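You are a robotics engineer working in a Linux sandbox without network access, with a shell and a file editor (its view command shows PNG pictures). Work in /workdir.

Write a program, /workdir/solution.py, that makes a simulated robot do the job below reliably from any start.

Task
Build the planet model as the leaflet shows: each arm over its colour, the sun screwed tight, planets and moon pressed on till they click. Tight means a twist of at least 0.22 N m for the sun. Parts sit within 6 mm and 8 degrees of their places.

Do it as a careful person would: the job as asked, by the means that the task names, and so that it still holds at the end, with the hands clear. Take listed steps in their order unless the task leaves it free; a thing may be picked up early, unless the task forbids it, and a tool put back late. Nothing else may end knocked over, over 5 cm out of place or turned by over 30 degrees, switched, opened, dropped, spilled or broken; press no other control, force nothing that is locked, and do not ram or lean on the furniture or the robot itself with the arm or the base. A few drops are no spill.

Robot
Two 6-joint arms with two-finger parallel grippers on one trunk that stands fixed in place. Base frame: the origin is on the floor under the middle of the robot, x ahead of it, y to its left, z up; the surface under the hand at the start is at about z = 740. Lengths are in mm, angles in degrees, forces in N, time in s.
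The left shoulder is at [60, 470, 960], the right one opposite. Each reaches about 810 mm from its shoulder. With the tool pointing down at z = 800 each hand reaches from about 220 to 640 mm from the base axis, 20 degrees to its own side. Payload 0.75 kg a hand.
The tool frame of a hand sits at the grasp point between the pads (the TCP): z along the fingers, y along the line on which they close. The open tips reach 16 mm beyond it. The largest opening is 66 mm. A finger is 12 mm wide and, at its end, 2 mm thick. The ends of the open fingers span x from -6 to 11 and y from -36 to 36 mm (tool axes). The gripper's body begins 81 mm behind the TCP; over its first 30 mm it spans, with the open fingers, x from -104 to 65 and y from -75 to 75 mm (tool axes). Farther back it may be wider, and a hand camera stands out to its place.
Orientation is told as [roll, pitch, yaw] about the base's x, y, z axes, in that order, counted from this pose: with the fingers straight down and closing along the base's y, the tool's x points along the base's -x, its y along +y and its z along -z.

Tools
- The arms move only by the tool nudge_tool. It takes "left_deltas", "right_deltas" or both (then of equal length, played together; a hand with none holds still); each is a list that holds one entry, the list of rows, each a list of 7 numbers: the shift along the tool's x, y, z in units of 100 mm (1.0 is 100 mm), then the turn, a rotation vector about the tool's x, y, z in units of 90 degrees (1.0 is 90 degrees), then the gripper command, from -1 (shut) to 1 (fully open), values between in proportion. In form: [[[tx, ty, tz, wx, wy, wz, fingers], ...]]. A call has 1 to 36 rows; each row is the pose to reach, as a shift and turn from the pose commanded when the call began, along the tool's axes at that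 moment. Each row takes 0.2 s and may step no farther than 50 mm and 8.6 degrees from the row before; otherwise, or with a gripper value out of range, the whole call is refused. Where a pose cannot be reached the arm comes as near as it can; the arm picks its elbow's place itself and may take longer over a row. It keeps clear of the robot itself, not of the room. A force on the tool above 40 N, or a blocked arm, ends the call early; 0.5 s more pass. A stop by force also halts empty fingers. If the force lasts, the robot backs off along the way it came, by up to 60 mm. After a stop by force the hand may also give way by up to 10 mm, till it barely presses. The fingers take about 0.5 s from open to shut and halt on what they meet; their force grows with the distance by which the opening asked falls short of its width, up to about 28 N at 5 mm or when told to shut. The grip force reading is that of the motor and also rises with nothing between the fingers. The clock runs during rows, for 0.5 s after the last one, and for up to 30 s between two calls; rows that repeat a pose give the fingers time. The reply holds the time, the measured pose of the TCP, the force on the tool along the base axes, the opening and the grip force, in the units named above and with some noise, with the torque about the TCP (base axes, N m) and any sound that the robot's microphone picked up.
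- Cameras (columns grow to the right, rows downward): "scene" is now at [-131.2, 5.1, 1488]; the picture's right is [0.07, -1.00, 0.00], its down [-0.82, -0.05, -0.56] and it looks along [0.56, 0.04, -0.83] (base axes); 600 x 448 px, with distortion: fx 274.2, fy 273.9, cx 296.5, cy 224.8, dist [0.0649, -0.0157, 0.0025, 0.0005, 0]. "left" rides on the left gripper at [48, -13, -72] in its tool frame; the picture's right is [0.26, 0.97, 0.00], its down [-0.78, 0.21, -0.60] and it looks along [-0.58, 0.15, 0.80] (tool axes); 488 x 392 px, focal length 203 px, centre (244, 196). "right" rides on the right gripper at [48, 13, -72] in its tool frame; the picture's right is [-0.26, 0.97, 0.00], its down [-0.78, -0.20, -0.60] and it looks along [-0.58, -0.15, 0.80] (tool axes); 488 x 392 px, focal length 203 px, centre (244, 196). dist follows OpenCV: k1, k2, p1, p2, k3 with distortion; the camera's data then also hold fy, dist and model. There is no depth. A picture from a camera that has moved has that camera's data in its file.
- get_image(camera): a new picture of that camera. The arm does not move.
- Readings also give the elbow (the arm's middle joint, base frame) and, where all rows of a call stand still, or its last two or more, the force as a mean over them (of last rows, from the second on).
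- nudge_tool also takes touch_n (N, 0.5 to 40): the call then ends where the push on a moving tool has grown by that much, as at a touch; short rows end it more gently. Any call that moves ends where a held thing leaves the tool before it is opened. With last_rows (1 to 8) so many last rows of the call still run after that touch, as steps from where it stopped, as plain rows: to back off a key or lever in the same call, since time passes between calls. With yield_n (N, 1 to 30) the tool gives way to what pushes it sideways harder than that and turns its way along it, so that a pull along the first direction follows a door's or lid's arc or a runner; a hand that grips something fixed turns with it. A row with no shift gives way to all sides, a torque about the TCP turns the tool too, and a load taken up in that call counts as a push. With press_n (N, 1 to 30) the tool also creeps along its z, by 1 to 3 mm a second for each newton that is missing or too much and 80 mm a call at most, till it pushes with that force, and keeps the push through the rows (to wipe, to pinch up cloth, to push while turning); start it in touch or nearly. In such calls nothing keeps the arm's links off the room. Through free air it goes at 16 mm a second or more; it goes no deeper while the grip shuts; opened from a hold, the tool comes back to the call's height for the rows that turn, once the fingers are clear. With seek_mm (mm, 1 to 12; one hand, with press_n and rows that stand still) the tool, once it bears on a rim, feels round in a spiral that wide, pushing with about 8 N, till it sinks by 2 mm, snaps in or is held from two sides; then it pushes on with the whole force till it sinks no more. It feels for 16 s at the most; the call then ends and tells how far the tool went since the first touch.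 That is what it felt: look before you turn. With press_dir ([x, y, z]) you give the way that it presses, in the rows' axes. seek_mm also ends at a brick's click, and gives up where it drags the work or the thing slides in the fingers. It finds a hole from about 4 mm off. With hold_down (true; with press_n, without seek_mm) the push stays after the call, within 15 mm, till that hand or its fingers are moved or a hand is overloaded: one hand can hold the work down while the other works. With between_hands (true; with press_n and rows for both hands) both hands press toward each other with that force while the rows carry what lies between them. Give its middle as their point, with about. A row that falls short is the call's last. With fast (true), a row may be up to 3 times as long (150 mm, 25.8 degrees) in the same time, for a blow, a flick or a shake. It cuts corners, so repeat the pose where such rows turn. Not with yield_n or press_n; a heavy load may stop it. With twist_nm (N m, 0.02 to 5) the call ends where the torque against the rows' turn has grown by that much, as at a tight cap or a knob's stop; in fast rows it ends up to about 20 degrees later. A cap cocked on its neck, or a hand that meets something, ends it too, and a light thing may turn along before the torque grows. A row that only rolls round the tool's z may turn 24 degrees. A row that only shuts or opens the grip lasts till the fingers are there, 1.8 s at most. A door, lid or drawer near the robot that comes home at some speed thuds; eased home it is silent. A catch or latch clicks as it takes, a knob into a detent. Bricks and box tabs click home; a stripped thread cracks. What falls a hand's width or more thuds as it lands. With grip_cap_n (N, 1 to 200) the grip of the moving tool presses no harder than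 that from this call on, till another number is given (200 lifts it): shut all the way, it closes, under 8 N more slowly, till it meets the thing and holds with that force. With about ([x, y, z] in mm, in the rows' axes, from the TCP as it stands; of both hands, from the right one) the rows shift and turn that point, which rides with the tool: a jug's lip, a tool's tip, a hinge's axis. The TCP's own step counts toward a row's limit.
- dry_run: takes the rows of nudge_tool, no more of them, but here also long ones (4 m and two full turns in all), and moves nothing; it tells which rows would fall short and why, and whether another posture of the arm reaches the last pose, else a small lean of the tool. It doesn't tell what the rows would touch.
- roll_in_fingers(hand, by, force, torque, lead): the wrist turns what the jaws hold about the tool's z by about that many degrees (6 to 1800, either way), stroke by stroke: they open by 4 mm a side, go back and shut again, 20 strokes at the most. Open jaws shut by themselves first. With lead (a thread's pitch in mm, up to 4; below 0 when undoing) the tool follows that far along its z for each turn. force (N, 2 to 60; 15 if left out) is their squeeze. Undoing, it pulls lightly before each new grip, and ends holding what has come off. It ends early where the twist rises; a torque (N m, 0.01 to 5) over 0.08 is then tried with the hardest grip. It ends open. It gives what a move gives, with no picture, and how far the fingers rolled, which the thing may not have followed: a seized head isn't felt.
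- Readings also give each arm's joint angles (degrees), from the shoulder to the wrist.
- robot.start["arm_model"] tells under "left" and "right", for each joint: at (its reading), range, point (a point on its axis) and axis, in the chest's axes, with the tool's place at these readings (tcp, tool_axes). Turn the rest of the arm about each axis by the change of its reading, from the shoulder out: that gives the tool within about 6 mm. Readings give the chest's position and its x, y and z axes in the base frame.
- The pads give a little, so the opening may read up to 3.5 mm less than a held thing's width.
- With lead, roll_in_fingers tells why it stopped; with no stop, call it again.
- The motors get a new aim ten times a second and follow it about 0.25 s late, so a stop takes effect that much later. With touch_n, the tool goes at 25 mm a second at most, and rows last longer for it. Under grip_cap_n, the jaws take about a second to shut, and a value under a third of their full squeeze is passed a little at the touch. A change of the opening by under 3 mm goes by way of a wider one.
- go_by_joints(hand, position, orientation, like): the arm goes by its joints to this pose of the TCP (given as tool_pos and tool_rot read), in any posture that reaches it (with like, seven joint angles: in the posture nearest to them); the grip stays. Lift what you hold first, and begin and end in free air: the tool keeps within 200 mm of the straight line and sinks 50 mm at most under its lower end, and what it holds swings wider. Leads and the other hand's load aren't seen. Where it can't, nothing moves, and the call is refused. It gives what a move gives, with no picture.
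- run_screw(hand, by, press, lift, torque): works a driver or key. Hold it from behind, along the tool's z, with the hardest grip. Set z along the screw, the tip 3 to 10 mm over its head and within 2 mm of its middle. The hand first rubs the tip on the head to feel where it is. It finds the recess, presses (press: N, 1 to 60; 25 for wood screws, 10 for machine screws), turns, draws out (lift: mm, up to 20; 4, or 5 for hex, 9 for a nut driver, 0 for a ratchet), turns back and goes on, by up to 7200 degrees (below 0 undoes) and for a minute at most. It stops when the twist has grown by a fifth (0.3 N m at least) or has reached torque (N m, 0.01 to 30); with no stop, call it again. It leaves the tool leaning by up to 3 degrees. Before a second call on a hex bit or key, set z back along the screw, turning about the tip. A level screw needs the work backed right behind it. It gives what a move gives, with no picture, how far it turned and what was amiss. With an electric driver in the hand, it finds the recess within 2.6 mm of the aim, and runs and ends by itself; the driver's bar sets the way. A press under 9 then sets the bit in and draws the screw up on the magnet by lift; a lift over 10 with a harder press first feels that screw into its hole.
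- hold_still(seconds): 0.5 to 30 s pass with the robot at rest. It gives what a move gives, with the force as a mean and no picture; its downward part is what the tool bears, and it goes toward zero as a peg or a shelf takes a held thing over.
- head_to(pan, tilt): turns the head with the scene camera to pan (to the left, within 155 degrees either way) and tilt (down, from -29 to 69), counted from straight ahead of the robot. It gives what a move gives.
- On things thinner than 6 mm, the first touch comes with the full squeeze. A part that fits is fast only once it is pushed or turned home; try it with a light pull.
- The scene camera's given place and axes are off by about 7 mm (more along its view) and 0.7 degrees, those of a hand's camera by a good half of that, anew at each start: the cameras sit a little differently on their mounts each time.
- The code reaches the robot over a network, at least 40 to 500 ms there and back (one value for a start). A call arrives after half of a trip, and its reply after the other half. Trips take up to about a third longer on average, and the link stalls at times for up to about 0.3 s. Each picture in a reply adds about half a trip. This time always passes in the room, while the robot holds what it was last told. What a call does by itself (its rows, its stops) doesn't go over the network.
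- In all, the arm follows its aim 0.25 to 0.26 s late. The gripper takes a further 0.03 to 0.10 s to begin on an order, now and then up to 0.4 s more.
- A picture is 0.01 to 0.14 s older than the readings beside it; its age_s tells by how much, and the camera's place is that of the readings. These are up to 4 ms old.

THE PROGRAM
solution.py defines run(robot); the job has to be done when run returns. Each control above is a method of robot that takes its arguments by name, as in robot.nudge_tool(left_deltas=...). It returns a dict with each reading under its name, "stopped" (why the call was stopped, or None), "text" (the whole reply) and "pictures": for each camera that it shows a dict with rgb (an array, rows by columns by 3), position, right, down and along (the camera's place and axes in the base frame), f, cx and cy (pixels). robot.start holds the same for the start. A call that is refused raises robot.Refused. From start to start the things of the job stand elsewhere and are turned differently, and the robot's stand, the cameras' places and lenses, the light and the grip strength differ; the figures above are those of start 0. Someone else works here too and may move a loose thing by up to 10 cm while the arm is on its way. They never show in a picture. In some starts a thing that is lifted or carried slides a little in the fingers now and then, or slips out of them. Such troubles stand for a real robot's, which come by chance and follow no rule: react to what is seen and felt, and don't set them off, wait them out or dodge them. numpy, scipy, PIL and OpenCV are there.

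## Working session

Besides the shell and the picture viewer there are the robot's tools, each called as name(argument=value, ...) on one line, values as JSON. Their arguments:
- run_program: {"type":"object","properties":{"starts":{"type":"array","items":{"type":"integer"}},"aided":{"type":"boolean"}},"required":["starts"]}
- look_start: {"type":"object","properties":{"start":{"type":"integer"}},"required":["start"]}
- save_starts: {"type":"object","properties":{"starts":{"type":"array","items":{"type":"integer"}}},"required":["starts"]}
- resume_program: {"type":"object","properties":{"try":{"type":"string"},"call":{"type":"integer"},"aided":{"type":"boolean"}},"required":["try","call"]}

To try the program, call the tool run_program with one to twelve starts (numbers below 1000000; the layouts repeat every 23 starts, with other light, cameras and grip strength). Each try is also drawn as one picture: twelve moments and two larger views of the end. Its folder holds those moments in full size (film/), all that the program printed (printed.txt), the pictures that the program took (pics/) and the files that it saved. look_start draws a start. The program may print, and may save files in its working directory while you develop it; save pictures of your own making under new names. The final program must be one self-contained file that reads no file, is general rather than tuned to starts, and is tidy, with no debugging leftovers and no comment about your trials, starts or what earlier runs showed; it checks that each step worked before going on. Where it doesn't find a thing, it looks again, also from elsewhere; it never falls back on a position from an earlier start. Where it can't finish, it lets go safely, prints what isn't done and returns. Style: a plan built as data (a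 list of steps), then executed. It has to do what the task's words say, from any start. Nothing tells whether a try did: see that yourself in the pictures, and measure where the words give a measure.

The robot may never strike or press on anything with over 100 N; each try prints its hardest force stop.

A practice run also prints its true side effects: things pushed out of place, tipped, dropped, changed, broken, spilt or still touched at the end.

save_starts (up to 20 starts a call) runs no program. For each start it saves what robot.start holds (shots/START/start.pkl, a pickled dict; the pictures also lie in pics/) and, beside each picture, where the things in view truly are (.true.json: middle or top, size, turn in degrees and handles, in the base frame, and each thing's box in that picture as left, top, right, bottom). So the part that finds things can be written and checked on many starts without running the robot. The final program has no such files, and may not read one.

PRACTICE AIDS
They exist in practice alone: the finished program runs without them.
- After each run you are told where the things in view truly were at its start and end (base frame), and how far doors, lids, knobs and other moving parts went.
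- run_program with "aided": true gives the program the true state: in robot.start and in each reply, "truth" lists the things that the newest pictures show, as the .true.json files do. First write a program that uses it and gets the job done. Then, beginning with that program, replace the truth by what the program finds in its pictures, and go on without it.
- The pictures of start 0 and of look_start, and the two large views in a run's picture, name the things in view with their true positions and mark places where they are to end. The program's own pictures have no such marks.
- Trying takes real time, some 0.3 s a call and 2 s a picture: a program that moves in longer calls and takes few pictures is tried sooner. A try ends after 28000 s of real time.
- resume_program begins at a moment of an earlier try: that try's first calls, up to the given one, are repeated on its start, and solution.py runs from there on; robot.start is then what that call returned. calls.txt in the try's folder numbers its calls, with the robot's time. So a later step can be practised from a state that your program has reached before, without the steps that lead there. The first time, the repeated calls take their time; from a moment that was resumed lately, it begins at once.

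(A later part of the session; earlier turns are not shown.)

```bash
cd /workdir && cat src/50_world.py src/55_sight.py
```

```text
# ------------------------------------------------------- room to move about

def convex(corners):
    """Half-spaces and surface points of the hull of some corners."""
    hull = ConvexHull(corners)
    planes = np.unique(hull.equations.round(4), axis=0)
    ends = hull.points[hull.simplices]
    points = [a + (b - a) * s for a, b in zip(ends.reshape(-1, 3), np.roll(ends, 1, 1).reshape(-1, 3))
              for s in np.linspace(0, 1, 2 + int(norm(b - a) / 22))]
    return planes, np.unique(np.round(points, 1), axis=0)


# A finger, with y counted outward from its pad, and the rest of the hand.
FINGER = convex(np.vstack([box((-2.5, 7.5), (0, 2.5), (16.3,)), box((-20, 25), (0, 28), (-35,)),
                           box((-25, 31), (0, 30), (-52,)), box((-25, 30), (10, 32), (-81,))]))
PAD_MIDDLE = 2.5
HAND_BODY = [convex(b) for b in (box((-32, 24), (-75, 75), (-110, -81)),
                                 np.vstack([box((38, 57), (-25, 25), (-65,)), box((24, 68), (-25, 25), (-100, -82))]),
                                 box((-104, -32), (-30, 30), (-150, -85)),
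                                 box((-35, 35), (-35, 35), (-230, -110)))]
BODY_POINTS = np.vstack([points for _, points in HAND_BODY])


def finger_points(points, opening):
    one = points + EY * opening / 2
    return one, one * [1, -1, 1]


def depth_outside(points, planes):
    return (points @ planes[:, :3].T + planes[:, 3]).max(-1)


class Floor:
    """A height map of whatever lies on the table."""

    X0, X1, Y0, Y1, CELL = 100., 1000., -800., 800., 2.5

    def __init__(self):
        self.grid = table_grid(self.X0, self.X1, self.Y0, self.Y1, self.CELL)
        self.height = self.grid[..., 2].copy()

    def cells(self, points):
        cell = np.round((np.asarray(points)[..., :2] - [self.X0, self.Y0]) / self.CELL).astype('i4')
        return np.clip(cell, 0, np.array(self.height.shape[::-1], 'i4') - 1)

    def __call__(self, points):
        cell = self.cells(points)
        return self.height[cell[..., 1], cell[..., 0]]

    def lay(self, points):
        """Sets the ground under a convex shape to the shape's top."""
        cv2.fillConvexPoly(self.height, cv2.convexHull(self.cells(points)), float(points[:, 2].max()))

    def under(self, other):
        """This ground with another height map on top of it."""
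        floor = copy(self)
        floor.height = np.maximum(self.height, other)
        return floor


def clutter_heights(scene, floor, dial):
    """How high the big things about may be: up to where the scene camera sees wood behind them."""
    ground = floor.grid[::4, ::4]
    levels = np.arange(0, 340, 10.)
    uv = scene.project(ground[:, :, None] + levels[:, None] * EZ)
    u, v = np.where(scene.inside(uv)[..., None], uv, 0).astype(int).transpose(3, 0, 1, 2)
    clear = scene.bare_wood()[v, u] & (u > 0)
    heights = np.where(clear.any(-1), levels[clear.argmax(-1)], levels[-1])
    heights[norm(ground[..., :2] - dial.p[:2], axis=-1) < 125] = 0
    heights[ground[..., 0] < 260] = 0
    heights = cv2.morphologyEx(heights, cv2.MORPH_OPEN, np.ones((5, 5)))
    heights = cv2.dilate(cv2.morphologyEx(heights, cv2.MORPH_CLOSE, np.ones((5, 5))), np.ones((2, 2)))
    return TABLE + cv2.resize(heights, floor.height.shape[::-1], interpolation=cv2.INTER_NEAREST)


class Room:
    """Obstacles as a height map and balls (x, y, z, radius)."""

    def __init__(self, floor, balls):
        self.floor, self.balls = floor, balls

    def hand_gaps(self, tool, opening):
        """Clearance of a hand from the floor and from the balls."""
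        points = tool(np.vstack([*finger_points(FINGER[1], opening), BODY_POINTS]))
        low = (points[:, 2] - self.floor(points)).min()
        local = tool.inverse()(self.balls[:, :3])
        near = norm(local + EZ * 90, axis=1) < 190
        if not near.any():
            return low, 50.
        local, radii = local[near], self.balls[near, 3]
        mirrored = np.c_[local[:, 0], abs(local[:, 1]) - opening / 2, local[:, 2]]
        gaps = [depth_outside(mirrored, FINGER[0])] + [depth_outside(local, p) for p, _ in HAND_BODY]
        return low, (np.min(gaps, 0) - radii).min()

    def ball_gaps(self, balls):
        low = (balls[:, 2] - balls[:, 3] - self.floor(balls)).min()
        return low, (cdist(balls[:, :3], self.balls[:, :3]) - balls[:, 3:] - self.balls[:, 3]).min()

    def clearance(self, arm, q, opening, load=None):
        """Least clearance of hand, forearm and a load given as balls in the tool's frame."""
        tool, points, _ = arm.chain(q)
        balls = np.c_[np.linspace(points[2], points[3], 6), np.full(6, 45.)]
        if load is not None:
            balls = np.vstack([balls, tool.carry(load)])
        return min(*self.hand_gaps(tool, opening), *self.ball_gaps(balls))

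    def route(self, arm, start, goal, opening, load=None, margin=22.):
        """Joint vectors from start to goal along the lowest way that passes over everything."""
        ends = [self.clearance(arm, q, opening, load) - 2 for q in (start, goal)]
        best, best_legs = -15, None
        for height in (0, 820, 860, 900, 940, 980, 1030, 1090):
            for pulls in ((0, 0), (.6, .6), (0, .6), (.6, 0)):
                legs = [start, *raised(arm, start, height, pulls[0]), *raised(arm, goal, height, pulls[1])[::-1], goal]
                spare = np.inf
                for q in np.vstack([np.linspace(a, b, 2 + int(abs((b - a) * JOINT_SCALE).max() / 14))
                                    for a, b in zip(legs, legs[1:])]):
                    wanted = min(margin, *(gap + .12 * norm((q - end) * JOINT_SCALE)
                                           for gap, end in zip(ends, (start, goal))))
                    spare = min(spare, self.clearance(arm, q, opening, load) - wanted)
                    if spare <= best:
                        break
                if spare > best:
                    best, best_legs = spare, legs[1:]
                if best >= 0:
                    return best_legs
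        if best_legs is None:
            raise Trouble(f'no free way for the {arm.side} hand')
        return best_legs


def raised(arm, q, height, pull):
    """Joint vectors that lift the tool to a height, drawing it in by pull and as reach demands."""
    tool, steps = arm.forward(q), []
    inward = unit((arm.base.p - tool.p) * [1, 1, 0])
    rise = max(height - tool.p[2], 0)
    for lift in np.linspace(0, rise, 1 + int(np.ceil(rise / 45)))[1:]:
        goal = tool + lift * (EZ + pull * inward)
        wrist = goal.p - goal.R[:, 2] * HAND - arm.base.p
        excess = norm(wrist[:2]) - np.sqrt(max(WRIST_REACH ** 2 - wrist[2] ** 2, 0))
        q = np.clip(arm.inverse(goal + inward * max(excess, 0)), JOINT_LOW, JOINT_HIGH)
        steps.append(q)
    return steps


# ------------------------------------------------------------ seeing a part
# A paint is a few clusters of (redness, warmth, brightness): their middles, then their spreads.

PAINTS = {
    'wood': [(.121, .45, 4.8, .024, .05, .22), (.149, .52, 4.4, .023, .06, .35)],
    'yellow': [(-.048, .80, 4.9, .035, .12, .23), (-.114, 1.16, 4.4, .042, .15, .40)],
    'orange': [(.273, .60, 4.7, .034, .10, .23), (.270, .77, 4.5, .033, .08, .30),
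               (.317, .94, 4.0, .052, .15, .31)],
    'red': [(.827, .53, 3.9, .132, .12, .34), (.729, .27, 4.5, .150, .06, .24)],
    'blue': [(-.065, -.03, 4.5, .177, .19, .46), (-.198, -.32, 4.4, .080, .06, .31)],
    'green': [(-.387, .44, 4.7, .070, .06, .25), (-.333, .57, 4.2, .160, .09, .31)],
    'grey': [(.096, .26, 4.2, .026, .07, .30), (.058, .12, 4.7, .018, .04, .26)],
    'white': [(.060, .19, 5.1, .017, .04, .24), (.079, .32, 4.5, .026, .06, .25)],
    'cream': [(.041, .35, 5.1, .015, .04, .25)],
    'brass': [(.020, .85, 4.5, .053, .11, .40), (.012, 1.46, 3.6, .055, .20, .23)],
    'gold': [(-.126, 1.46, 4.5, .098, .37, .42), (-.405, 2.32, 4.2, .100, .24, .25)],
    'night': [(.063, -.18, 4.2, .028, .08, .21)],
}
TRAITS = np.array([[1, 0, 1 / 3], [-1.35, 1, 1 / 3], [.35, -1, 1 / 3]], 'f4')
CLUSTERS = np.vstack(list(PAINTS.values()))
CLUSTER_PAINT = np.array([name for name, clusters in PAINTS.items() for _ in clusters])
LOOK_ALIKE = ({'grey', 'white', 'cream'}, {'yellow', 'brass', 'gold'})


def likeness(rgb, paint):
    """From -1 for what is surely not this paint to 1 for what surely is."""
    traits = np.log(rgb + 6) @ TRAITS
    middles, weights = CLUSTERS[:, :3], 1 / (2.6 * CLUSTERS[:, 3:] ** 2)
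    density = (np.concatenate([traits, -traits * traits], -1) @ np.c_[2 * weights * middles, weights].T.astype('f4')
               - ((weights * middles ** 2).sum(1) + np.log(CLUSTERS[:, 3:]).sum(1)).astype('f4'))
    kin = next((group for group in LOOK_ALIKE if paint in group), {paint})
    handicap = np.array([99 if name in kin else 2 * (name != 'wood') for name in CLUSTER_PAINT], 'f4')
    other = np.maximum((density - handicap).max(-1), -1)
    return np.tanh((density[..., CLUSTER_PAINT == paint].max(-1) - other) / 3)


def silhouettes(view, solids, pose):
    """For each solid in front of the camera: the corners of its outline, in space and in the picture."""
    eye, shapes = pose.inverse()(view.pose.p), []
    for solid in solids:
        if np.isscalar(solid):
            near = min(solid / norm(eye), .9)
            solid = rim(solid * np.sqrt(1 - near ** 2), solid * near, 40) @ aligning(EZ, unit(eye)).T
        local = view.pose.inverse()(pose(solid))
        if local[:, 2].min() > 12:
            uv = local[:, :2] / local[:, 2:] * view.focal + view.centre
            order = cv2.convexHull(uv.astype('f4'), returnPoints=False)[:, 0]
            shapes.append((solid[order], uv[order], local[order, 2]))
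    return shapes


def outline(view, part, pose):
    """Visible points of a part's outline: their places on it, outward normals, and which rim its bore."""
    shapes = silhouettes(view, part.solids, pose)
    bored = part.hole is not None and pose.inverse()(view.pose.p)[2] > part.hole[0, 2] + 20
    bores = silhouettes(view, [part.hole], pose) if bored else []
    rows = [np.zeros((0, 6))]
    for k, (corners, uv, depth) in enumerate(shapes + bores):
        sides = np.roll(uv, -1, 0) - uv
        lengths = norm(sides, axis=1)
        ends = np.cumsum(lengths)
        at = np.linspace(0, ends[-1], int(np.clip(ends[-1] / 2.5, 8, 70)), endpoint=False)
        i = np.minimum(np.searchsorted(ends, at, 'right'), len(uv) - 1)
        j, share = (i + 1) % len(uv), 1 - (ends[i] - at) / np.maximum(lengths[i], 1e-6)
        spots = uv[i] + sides[i] * share[:, None]
        share = share * depth[i] / (share * depth[i] + (1 - share) * depth[j])
        points = corners[i] + (corners[j] - corners[i]) * share[:, None]
        keep, bore = view.shows(pose(points)), k >= len(shapes)
        for other in shapes[:k] + shapes[k + 1:] if not bore else []:
            normals = unit(np.roll(other[1], -1, 0) - other[1])[:, ::-1] * [1, -1]
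            keep &= ((spots[:, None] - other[1]) * normals).sum(2).max(1) > 1.5
        normals = unit(sides[i])[:, ::-1] * ([-1, 1] if bore else [1, -1])
        rows.append(np.c_[points, normals, np.full(len(at), bore)][keep])
    rows = np.vstack(rows)
    return rows[:, :3], rows[:, 3:5], rows[:, 5] > 0


def own_colours(view, part, pose):
    """A likeness learnt from what the picture shows on the part and round about it."""
    mask = np.zeros(view.free.shape, 'u1')
    for solids, value in ((part.solids, 1), ([part.hole] * (part.kind == 'ring'), 0)):
        for _, uv, _ in silhouettes(view, solids, pose):
            cv2.fillConvexPoly(mask, (uv * 8).astype('i4'), value, shift=3)
    inside, outside = (cv2.distanceTransform(area, cv2.DIST_L2, 3) for area in (mask, 1 - mask))
    samples = [np.log(view.raw[area & (view.free > 0)] * view.gain + 8)
               for area in ((inside > 2.5) & (inside < 12), (outside > 4) & (outside < 14))]
    if min(map(len, samples)) < 20:
        return None
    trees = [KDTree(colours[::1 + len(colours) // 400] @ TRAITS * [3, 2, 1]) for colours in samples]

    def judge(rgb):
        own, other = (tree.query(np.log(rgb + 8) @ TRAITS * [3, 2, 1], 12)[0].mean(-1) for tree in trees)
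        return np.tanh(np.log((other + .03) / (own + .03)))
    return judge


def trace_part(view, part, pose, reach, judge):
    """Looks for the part's edge within reach (mm) of its outline: points, normals, offsets, success."""
    points, normals, bore = outline(view, part, pose)
    if not len(points):
        return points, normals, np.zeros(0), bore
    width = np.clip(round(reach * view.focal[0] / norm(pose.p - view.pose.p)), 2, 14)
    steps, row = np.arange(-width - 3, width + 3.01, .5), np.arange(len(points))[:, None]
    lines = view.project(pose(points))[:, None] + normals[:, None] * steps[:, None]
    strip = sum(view.colours(lines + normals[:, None, ::-1] * [k, -k]) for k in (-.8, 0, .8)) / 3
    level = judge(strip) if judge else likeness(strip, part.paint)
    level = np.where(bore[:, None], 3 * np.log(strip.sum(2) + 20), level)
    level[sample(view.free, lines, cv2.INTER_NEAREST) == 0] = np.nan
    step = sum(level[:, 6 - k:-6 - k] - level[:, 6 + k:len(steps) - 6 + k] for k in (2, 4, 6)) / 3
    step = np.nan_to_num(step) * (1 - .3 * (steps[6:-6] / width) ** 2)
    window = step.argmax(1)[:, None] + np.arange(3, 10)
    sharp = (norm(strip[row, window + 1] - strip[row, window - 1], axis=2) + 1e-3) ** 4
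    return points, normals, (sharp * steps[window]).sum(1) / sharp.sum(1), step.max(1) > .6


OUTLINE_BIAS = .4       # pixels by which a whole outline may seem wider or narrower than it is


def refit(part, pose, views, spread, reaches=(7, 4, 2, 1.2), judge=None):
    """Fits a part's pose to its outline; spread tells how far it may shift (mm) and turn (degrees).

    Returns the pose and the share of its visible outline that agrees with the pictures.
    """
    scale, start = np.r_[spread[:3], rad(spread[3:])], pose
    x, agreement = np.zeros(6), 0

    def placed(x):
        return Pose(start.p + (x * scale)[:3], turn((x * scale)[3:]) @ start.R)

    for reach in reaches:
        slopes, gaps, count = [], [], 12
        for view in views:
            points, normals, offsets, good = trace_part(view, part, pose, reach, judge)
            here = view.project(pose(points[good]))
            slopes.append(np.transpose([((view.project(placed(x + d / 100)(points[good])) - here)
                                         * normals[good]).sum(1) * 100 for d in np.eye(6)]))
            gaps.append(offsets[good])
            count += len(points)
        if sum(map(len, gaps)) < 8:
            return start, 0
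        gaps, change = np.concatenate(gaps), np.zeros(7)
        slopes = np.c_[np.vstack(slopes), np.full(len(gaps), OUTLINE_BIAS)]
        for size in np.geomspace(2 * reach, .5 + reach / 6, 6):
            weighted = slopes.T / (1 + ((gaps - slopes @ change) / size) ** 2) ** 2 * 40 / (40 + len(gaps))
            change = np.linalg.solve(weighted @ slopes + np.eye(7), weighted @ gaps - np.r_[x, 0])
        x = x + change[:6]
        pose, agreement = placed(x), (abs(gaps - slopes @ change) < 1.1).sum() / count
    return pose, agreement


def fit_held(part, held, view):
    """Fits a part in the fingers, in the tool's frame: where it was, or where it has slid to."""
    fits = []
    for start in (held, refit(part, held, [view], [5, .3, 5, 1, 10, 1], (8, 6, 4, 2))[0]):
        for _ in range(2):
            pose, merit = refit(part, start, [view], [1.5, .3, 1, .6, 1.5, .6], (3, 2, 1.2),
                                own_colours(view, part, start))
            start = pose
        fits.append((pose, merit))
    return fits[int(fits[1][1] > fits[0][1] + .08)]


def pin_edges(view, top):
    """Points on the outline of a pin's rod, stud and flange, and the outline's direction there."""
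    across = unit(np.cross(top - view.pose.p, EZ))
    rows = [(side * radius, 0, z, 0, 0, 1) for side in (-1, 1)
            for radius, heights in ((2.9, np.arange(-45, -13, 1.5)), (2, np.arange(-5, -1, .7))) for z in heights]
    rows += [(x, y, -STUD - 1.2 * (y < 0), -y, x, 0) for x, y, _ in rim(4.6, 0, 30) if y < 0 or abs(x) > 2.3]
    rows = np.reshape(rows, (-1, 2, 3)) @ [across, np.cross(EZ, across), EZ]
    return top + rows[:, 0], rows[:, 1]


def find_pin(views, top, reach):
    """Where the top of a bright metal pin is, and how well its edges stand out from what is near."""
    def strength(shifts):
        total = 0
        for view in views:
            points, along = pin_edges(view, top)
            across = .6 * unit(view.project(points + along / 10) - view.project(points))[:, ::-1] * [1, -1]
            uv = view.project(points + shifts[:, None])
            step = norm(np.log(view.colours(uv + across) + 20) - np.log(view.colours(uv - across) + 20), axis=2)
            total += np.tanh(step / .25) @ view.shows(points) / len(points)
        return total / len(views)

    coarse = table_grid(-reach, reach + .1, -reach, reach + .1, .5, 0).reshape(-1, 3)
    about = strength(coarse)
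    fine = coarse[about.argmax()] + np.mgrid[-1:1.1:.2, -1:1.1:.2, -1:1.1:.25].reshape(3, -1).T
    close = strength(fine) - .02 * fine[:, 2] ** 2
    return top + fine[close.argmax()], close.max() - np.median(about)


WORK_AREA = (220, 880, -660, 660)


def best_views(views, part, pose, count=4):
    """The views that show the most of a part, from nearest."""
    points = pose(np.vstack([part.balls[part.balls[:, 2] < 8, :3], rim(part.radius, 0, 8)]))
    merits = np.array([view.shows(points).mean() ** 2 / norm(pose.p - view.pose.p) for view in views])
    return [views[i] for i in np.argsort(-merits)[:count] if merits[i] > .45 * merits.max() > 0]


def overhead(views, grid, measure):
    """The mean of measure(view, pixels) over a level grid, the nearer views counting more."""
    total, weights = np.zeros(grid.shape[:2], 'f4'), np.full(grid.shape[:2], .03, 'f4')
    for view in views:
        coarse = grid[::8, ::8]
        rows, columns = np.nonzero(view.shows(coarse) & (norm(coarse - view.pose.p, axis=2) < 460))
        if len(rows):
            patch = np.s_[8 * rows.min():8 * rows.max() + 8, 8 * columns.min():8 * columns.max() + 8]
            distance = norm(grid[patch] - view.pose.p, axis=2)
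            weight = view.shows(grid[patch]) * (view.pose.p[2] - grid[0, 0, 2]) * 200 ** 2 / distance ** 3
            total[patch] += weight * measure(view, view.project(grid[patch]))
            weights[patch] += weight
    return total / weights


def best_matches(evidence, grid, stencils, count):
    """The best places and yaws for some stencils, given as (yaw, picture) and centred on the origin."""
    scores = np.array([cv2.filter2D(evidence, -1, stencil, borderType=cv2.BORDER_CONSTANT)
                       for _, stencil in stencils])
    score, found = scores.max(0), []
    for _ in range(count):
        at = np.unravel_index(score.argmax(), score.shape)
        found.append(Pose(grid[at], rot_z(stencils[scores[(..., *at)].argmax()][0])))
        score[norm(grid - grid[at], axis=2) < 14] = -9
    return found


def footprint(part, yaw):
    """A stencil of 2 mm cells: plus on the part as seen from above, minus on a band about it."""
    shapes = [rim(part.radius, 0)] if part.foot else [solid @ rot_z(yaw).T for solid in part.solids]
    half = int(max(norm(shape[:, :2], axis=1).max() for shape in shapes) / 2) + 12
    inside = np.zeros((2 * half + 1,) * 2, 'u1')
    for shape in shapes:
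        cv2.fillConvexPoly(inside, cv2.convexHull(np.round(shape[:, :2] / 2 + half).astype('i4')), 1)
    away = 2 * cv2.distanceTransform(1 - inside, cv2.DIST_L2, 5)
    band = (away > 2 + part.radius / 4) & (away < 7 + part.radius / 2)
    if part.kind == 'ring':
        cv2.circle(inside, (half, half), 8, 0, -1)
    return (inside / inside.sum() - band / band.sum()).astype('f4')


def guesses(part, views, area, taken):
    """Likely poses of a part in an area of the table, away from the balls that are taken."""
    height = {'arm': 7, 'collar': 11, 'ring': 17}.get(part.kind, part.foot)
    grid = table_grid(*area, 2, TABLE + height)
    evidence = overhead(views, grid, lambda view, uv: likeness(view.colours(uv), part.paint) + 1)
    for x, y, _, radius in taken:
        at = np.round((np.array([x, y]) - grid[0, 0, :2]) / 2).astype(int)
        cv2.circle(evidence, at.tolist(), int(radius / 2 + 2), 0, -1)
    yaws = rad(np.arange(0, 360, 4)) if part.kind == 'arm' else [0]
    found = best_matches(evidence, grid, [(yaw, footprint(part, yaw)) for yaw in yaws], 4)
    return [pose - EZ * {'arm': 4, 'collar': 8, 'ring': 2}.get(part.kind, 0) for pose in found]


def painted(view, part, pose):
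    """How much of a ball's paint shows where its socket and ledge would stick out, in pixels."""
    mask = np.zeros(view.free.shape, 'u1')
    for solids, value in ((part.solids[1:], 1), (part.solids[:1], 0)):
        for _, uv, _ in silhouettes(view, solids, pose):
            cv2.fillConvexPoly(mask, (uv * 8).astype('i4'), value, shift=3)
    return likeness(view.raw[(mask & view.free) > 0] * view.gain, part.paint).sum()


def lying_pose(part, centre, views):
    """The pose on its side in which a ball shows the most socket, and how much more than upright."""
    poses = [Pose(centre, rot_z(yaw) @ rot_y(tilt)) for yaw in rad(np.arange(0, 360, 10))
             for tilt in rad((58, 72, 86))]
    scores = [sum(painted(view, part, pose) for view in views) for pose in [Pose(centre)] + poses]
    return poses[np.argmax(scores[1:])], max(scores[1:]) - scores[0]


def examine(part, guess, views, ground, rise=5.):
    """Fits a part that rests on the ground, about rise off a guess; returns its pose and how well it fits."""
    def judged(pose, merit):
        floors = ground(pose.p + rim(part.radius / 2, 0, 8))
        above = pose.p[2] - (part.radius if part.foot and pose.tilt > 0 else part.foot)
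        amiss = max(floors.min() - above, above - floors.max(), 0) - 2
        return pose, merit - np.clip(.03 * amiss, 0, .3)

    views, shift = best_views(views, part, guess), [10, 10, rise]
    if not views:
        return guess, 0
    turning = [0, 0, 8 * (part.kind == 'arm')]
    fits = [judged(*refit(part, guess, views, shift + turning, (9, 6, 4, 2, 1.2)))]
    if part.foot and fits[0][1] > .1:
        lying, gain = lying_pose(part, fits[0][0].p, views)
        lying, merit = judged(*refit(part, lying, views, shift + [15] * 3, (5, 3, 2, 1.2)))
        fits += [(lying, merit + .03 * np.tanh(gain / 20 - 1))] * int(lying.tilt > rad(40))
    return max(fits, key=lambda fit: fit[1])


def find_boards(views):
    """The poses of the two parts boards, by their rims and their paler wood."""
    def ridges(view, uv):
        light = np.log(view.colours(uv).sum(2) + 20)
        return np.minimum(abs(cv2.GaussianBlur(light, (0, 0), .7) - cv2.GaussianBlur(light, (0, 0), 2.5)), .06)

    grid, poses = table_grid(*WORK_AREA, 2, TABLE + BOARD), []
    evidence, cells = overhead(views, grid, ridges), table_grid(-160, 161, -160, 161, 2, 0)
    for (size, _), side in zip(BOARDS, (1, -1)):
        stencils = []
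        for yaw in rad(np.arange(-10, 10.1)):
            out = (abs(cells @ rot_z(yaw))[..., :2] - size).max(2)
            edge, beside = abs(out + 2) < 5, (abs(out + 2) > 8) & (abs(out + 2) < 16)
            stencils.append((yaw, (edge / edge.sum() - beside / beside.sum()).astype('f4')))
        poses += best_matches(evidence * (side * grid[..., 1] > 0), grid, stencils, 1)
    return [pose - EZ * BOARD for pose in poses]


def board_ground(poses):
    ground = Floor()
    for pose, ((x, y), _) in zip(poses, BOARDS):
        ground.lay(pose(box((-x, x), (-y, y), (BOARD,))))
    ground.lay(poses[1](rim(16, RING_STAND)))
    return ground
```

```bash
cd /workdir && cat src/60_holds.py /tmp/src_029/70_shop.py
```

```text
# ------------------------------------------------------ ways to hold a part

TIP = 16.3
SPINS = [Pose(R=rot_z(a)) for a in rad(np.arange(0, 360, 15))]


@dataclass
class Hold:
    """The tool's pose in a part's frame, the width that it grips and its opening on the way in."""
    tool: Pose
    width: float
    opening: float
    cost: float = 0

    def spun(self, spin):
        return replace(self, tool=spin @ self.tool)


def hold_at(point, azimuth, lean, overlap, width, play, cost, middle=PAD_MIDDLE):
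    R = leaning(azimuth, lean)
    return Hold(Pose(point - R @ [middle, 0, TIP - overlap], R), width, min(width + play, FULL_OPENING), cost)


def holds(part, for_fitting, tight):
    """Groups of holds; those of a group differ only by a spin that leaves the part's shape as it is.

    Tight holds are shallower and open less, for parts in narrow places.
    """
    groups, play = [], 9 if tight else 14
    for lean in rad(np.arange(0, 76, 3.75 if tight else 7.5)):
        cost, overlap = (lean / .7) ** 2, max((5 - 5 * np.sin(lean)) / np.cos(lean), 1.5)
        if part.kind == 'arm':
            azimuths = (30, 150, -30, -150) + (90, -90) * (tight and not for_fitting)
            groups += [[hold_at(EZ * (8 + 3 * tight), azimuth, lean, overlap, HUB_FLATS, play, cost)]
                       for azimuth in rad(azimuths)]
            continue
        if part.kind == 'collar':
            hold = hold_at(EZ * (9 + 3 * tight), 0, lean, overlap + 1, 22, play, cost)
        elif part.kind == 'ring':
            hold = hold_at(EZ * 2, 0, lean, 5, 58, play, cost)
        elif part.kind == 'sun':
            if for_fitting and lean > 0:
                continue
            hold = hold_at(np.zeros(3), 0, lean, 9, 50, play + 2, cost, 0 if for_fitting else PAD_MIDDLE)
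        else:
            overlap = min(8, part.radius - 2) * (.5 if tight else .75 if part.pose.tilt > .3 else 1)
            width = 2 * max(part.radius, *(solid[:, 0].max() for solid in part.solids[1:]))
            hold = hold_at(np.zeros(3), 0, lean, overlap, width, play, ((lean - .5) / .5) ** 2)
        groups.append([hold.spun(spin) for spin in SPINS])
        if tight and not for_fitting and part.pose.tilt > .3:
            level = [other.spun(Pose(R=part.pose.R.T)) for other in groups[-1]]
            groups += [[other] for other in level if abs(other.tool.R[2, 1]) < .75]
    return groups


def effort(arm, room, tool, opening, rises=(0, 12, 30, 60)):
    """How awkward it is to come down to a tool pose; infinite where the arm cannot."""
    qs = [arm.reach(tool)]
    if qs[0] is None:
        return np.inf
    floor, things = room.hand_gaps(tool, opening)
    for rise in rises[1:]:
        if min(floor, things - 1) < .5 or arm.reach(tool + EZ * rise) is None:
            return np.inf
        things = min(things, room.hand_gaps(tool + EZ * rise, opening)[1])
    low = min(floor, (tool(BODY_POINTS)[:, 2] - room.floor(tool(BODY_POINTS))).min() / 4)
    q = qs[0]
    return (np.inf if min(low, things - 1) < .5 else
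            6 / things + .7 / low + (q[3] / 1.1) ** 2 + (.4 / q[4]) ** 4 + (q[5] / 2.4) ** 4
            + max(arm.stretch(tool) - WRIST_REACH, 0) / 2)


def cheapest(options):
    return min(options, key=lambda option: option[0], default=(np.inf,))


def plan_transfer(arms, room, part, targets, for_fitting, tight):
    """The best (cost, arm, hold, target) to take a part from where it is to one of some (cost, pose)."""
    plans = []
    for arm in arms:
        for group in holds(part, for_fitting, tight):
            cost, hold = cheapest((effort(arm, room, part.pose @ hold.tool, hold.opening), hold) for hold in group)
            if cost < np.inf:
                spins = SPINS if len(group) > 1 else SPINS[:1]
                more, target = cheapest((price + effort(arm, room, pose @ spin @ hold.tool, hold.width + 8),
                                         pose @ spin) for price, pose in targets(arm) for spin in spins)
                plans.append((cost + more + hold.cost, arm, hold, target))
    return cheapest(plans)


# ----------------------------------------------------------- the work place

PARKED = {'left': rad([10, -25, 115, 0, 85, 0]), 'right': rad([-10, -25, 115, 0, 85, 0])}
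SURVEY = ((660, 70), (660, 260), (660, 450), (480, 480), (480, 280), (300, 480), (300, 280), (320, 60))
DECK = (box((0, 183), (-800, 800), (838,)), box((0, 168), (350, 800), (1000,)), box((0, 168), (-800, -350), (1000,)))
GOOD_FIT = .45
EASING = (15, 10.5, 6.8, 3.8, 1.8, .6, 0)


class Workshop:
    """What is known of the table, and the moves and looks that keep it so."""

    def __init__(self, robot):
        self.robot = robot
        self.arms = [Arm(robot, side) for side in SHOULDER]
        self.parts = make_parts()
        self.dial = None
        self.ground = Floor()
        self.clutter = self.ground.height + 125
        self.pegs = np.zeros((0, 4))
        self.views, self.sightings, self.dial_places = [], [], []
        self.working = None
        self.missed = set()

    # ---- moving

    def room(self, without=None):
        floor = self.ground.under(self.clutter)
        floor.lay(self.dial(rim(102, 0, 40)))
        for block in DECK:
            floor.lay(block)
        balls = [self.pegs] + [part.placed_balls() for part in self.parts.values()
                               if part.pose and part is not without]
        if without is not self.dial:
            balls.append(self.dial.carry(beads(EZ * 10, EZ * (STUD_TOP - 5), 5.8)))
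        return Room(floor, np.vstack(balls + [[[0, 0, 0, 1]]]))

    def travel(self, arm, goal, hold=2):
        """Takes a hand, with what it holds, over everything to a joint vector."""
        if self.working not in (None, arm):
            self.park()
        self.working = arm
        balls = arm.load.placed_balls(arm.held) if arm.load else None
        for stop in [PARKED[arm.side]] * arm.lost + [goal]:
            legs = self.room(arm.load).route(arm, arm.q, stop, max(arm.opening, arm.width), balls)
            arm.follow(legs, hold=hold, step=30 if arm.load else 44)
            if arm.lost:
                arm.resume()
        astray = abs(arm.q - goal)[:4].max()
        arm.lost = bool(astray > rad(12) or astray > rad(2.5) and norm(arm.tool.p - arm.forward(goal).p) > 18)
        if arm.lost:
            raise Trouble(f'the {arm.side} hand did not get where it was sent')

    def park(self):
        if self.working:
            self.travel(self.working, PARKED[self.working.side], hold=0)
            self.working = None

    # ---- looking

    def vantages(self, arm, at, distances, leans, swings=(0,), rolls=(0,)):
        """Free joint vectors from which the hand's camera looks at a point."""
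        room, toward = self.room(), bearing(at - arm.base.p)
        turns = [leaning(toward + swing, lean) @ rot_z(roll)
                 for lean in rad(leans) for swing in rad(swings) for roll in rad(rolls)]
        qs = [arm.reach(Pose(at - R @ [20, 0, distance], R), WRIST_REACH) for distance in distances for R in turns]
        return [q for q in qs if q is not None and room.clearance(arm, q, FULL_OPENING) > 25]

    def look(self, arm, q):
        if not arm.load:
            arm.opening = FULL_OPENING
        self.travel(arm, q)
        return self.review(arm.view())

    def review(self, view):
        """Notes the loose parts in whose place a view shows bare wood."""
        for part in self.parts.values():
            if part.pose and not part.fitted and part is not view.arm.load:
                points = part.placed_balls()[part.balls[:, 2] < 8, :3]
                points = points[view.shows(points) & (norm(points - view.pose.p, axis=1) < 330)]
                colours = view.colours(view.project(points)[None])[0] if len(points) else np.zeros((0, 3))
                bare = (likeness(colours, 'wood') > .2) & (likeness(colours, part.paint) < -.8)
                if bare.sum() > .4 * (part.balls[:, 2] < 8).sum() and bare.mean() > .7:
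                    log('missed', part.name, truth_gap(self, part))
                    self.missed.add(part)
        return view

    def find_dial(self):
        """Finds the dial with the head's camera, and the big things about it."""
        for pan, tilt in ((0, 48), (15, 56), (-15, 56), (0, 64)):
            self.robot.head_to(pan=pan, tilt=tilt)
            scene = View(self.robot.get_image(camera='scene')['pictures']['scene'])
            dial, match = spot_dial(scene, [500, 0], 260, rad(np.arange(0, 360, 8)))
            if match > .55:
                self.dial, _ = fit_dial(scene, dial, True)
                return scene
        raise Trouble('the star dial is not to be seen')

    def sight_dial(self, arm, count, distances):
        """Looks at the dial from very different postures, as sightings for the calibration."""
        options = self.vantages(arm, self.dial.p, distances, (0, 12, 25, 40, 55), (-50, -25, 0, 25, 50),
                                range(-150, 151, 50))
        chosen = [min(options, key=lambda q: norm((q - arm.q) * JOINT_SCALE))]
        while len(chosen) < count:
            chosen.append(max(options, key=lambda q: min(norm((q - c) * [1, 1, 1, .6, 1, .5]) for c in chosen)))
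        for q in sorted(chosen, key=lambda q: q[5]):
            view = self.look(arm, q)
            self.views.append(view)
            dial, _ = spot_dial(view, self.dial.p, 130, self.dial.yaw + rad(np.arange(-12, 13, 4)))
            dial, count = fit_dial(view, dial, False)
            if count > 100:
                self.sightings.append((view, view.pose.inverse() @ dial, len(self.dial_places) - 1))

    def recalibrate(self):
        self.dial_places, gaps = calibrate(self.arms, self.sightings, self.dial_places)
        self.dial = self.dial_places[-1]
        for view in self.views:
            view.locate()
        log('calibrated', len(gaps), gaps.std(0) * [.4, .4, .4, .15, .15, .15], self.dial.p, deg(self.dial.yaw))

    def sweep(self, arm):
        """Looks over the arm's half of the table."""
        for x, y in SURVEY:
            at = np.array([x, y if arm.side == 'left' else -y, TABLE + 10])
            options = (q for lean in range(0, 61, 12) for q in self.vantages(arm, at, (160, 220, 280), (lean,)))
            q = next(options, None)
            if q is not None:
                self.views.append(self.look(arm, q))

    def identify(self, wanted, views, area=WORK_AREA):
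        """Finds these parts in some views; where two would share a place, the better fit has it."""
        for part in wanted:
            part.pose = None
        for batch in ([p for p in wanted if p.kind == 'arm'], [p for p in wanted if p.kind != 'arm']):
            known = [p.placed_balls()[p.balls[:, 2] < 8] for p in self.parts.values() if p.pose]
            taken = np.vstack([[[*self.dial.p, 98]]] + known)
            fits = [(*examine(part, guess, views, self.ground), part)
                    for part in batch for guess in guesses(part, views, area, taken)]
            for pose, merit, part in sorted(fits, key=lambda fit: -fit[1]):
                if merit > .35 and not part.pose and all(
                        norm(pose.p - other.pose.p) > .8 * (part.radius + other.radius)
                        for other in self.parts.values() if other.pose):
                    part.pose = pose
                    log('found', part.name, pose.p, deg([pose.yaw, pose.tilt]), round(merit, 2), truth_gap(self, part))

    def survey(self):
        for arm in self.arms:
            arm.follow([PARKED[arm.side]])
        scene = self.find_dial()
        self.clutter = np.maximum(self.clutter, clutter_heights(scene, self.ground, self.dial))
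        self.dial_places, seen = [self.dial], self.dial
        for arm in self.arms:
            self.sight_dial(arm, 9, (160, 220, 280))
            self.sweep(arm)
        self.recalibrate()
        scene.pose = self.dial @ seen.inverse() @ scene.pose
        boards = find_boards(self.views)
        self.ground = board_ground(boards)
        self.pegs = np.vstack([pose.carry(pegs) for pose, (_, pegs) in zip(boards, BOARDS)])
        self.identify(list(self.parts.values()), self.views)
        self.missed.clear()
        self.clutter = clutter_heights(scene, self.ground, self.dial)
        for part in self.parts.values():
            self.trim_clutter(part)

    def trim_clutter(self, part):
        """What the head's camera took for clutter close to a part is the part itself."""
        if part.pose:
            grid = self.ground.grid[..., :2]
            away = np.min([norm(grid - ball[:2], axis=2) - ball[3] for ball in part.placed_balls()[::3]], 0)
            self.clutter = np.minimum(self.clutter, TABLE + np.maximum(away - 28, 0) ** 1.3)

    def search(self, part):
        """Looks for a part that is not where it was: round that place first, then everywhere."""
        last = part.pose.p if part.pose else None
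        if last is not None:
            arm, views = min(self.arms, key=lambda arm: norm(arm.base.p - last)), []
            for spot in [np.zeros(3), *rim(85, 0, 5)]:
                at = np.array([*(last + spot)[:2], TABLE + 10])
                options = (q for lean in range(0, 61, 12) for q in self.vantages(arm, at, (160, 220, 280), (lean,)))
                views += [self.look(arm, q) for q in islice(options, 1)]
            self.identify([part], views, (last[0] - 220, last[0] + 220, last[1] - 220, last[1] + 220))
        if not part.pose:
            self.views = []
            for arm in self.arms:
                self.sweep(arm)
            self.identify([part], self.views)
        self.missed.discard(part)
        if not part.pose:
            raise Trouble(f'the {part.name} is not to be found')
        self.trim_clutter(part)

    def find_missed(self):
        for part in [part for part in self.parts.values() if part in self.missed]:
            self.search(part)

    def side_view(self, arm, part, tool):
        """A view of a part from above and beside the tool pose that is to grip it."""
        room, options = self.room(), []
        points = part.pose(np.vstack([part.balls[part.balls[:, 2] < 8, :3], rim(part.radius + 8, 0, 8)]))
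        for shift in np.vstack([rim(55, 65, 8), rim(35, 85, 8), [[0, 0, 60]]]):
            q, preview = arm.reach(tool + shift), copy(arm.last_view)
            if q is not None and room.clearance(arm, q, FULL_OPENING) > 12:
                preview.pose = (tool + shift) @ arm.mount
                rays = unit(np.array([preview.pose.p, (tool @ arm.mount).p + EZ * 25]) - part.pose.p)
                options.append((-preview.shows(points).mean() ** 2 * (.1 + norm(rays[0] - rays[1])), q))
        return [self.look(arm, cheapest(options)[1])] if options else []
```

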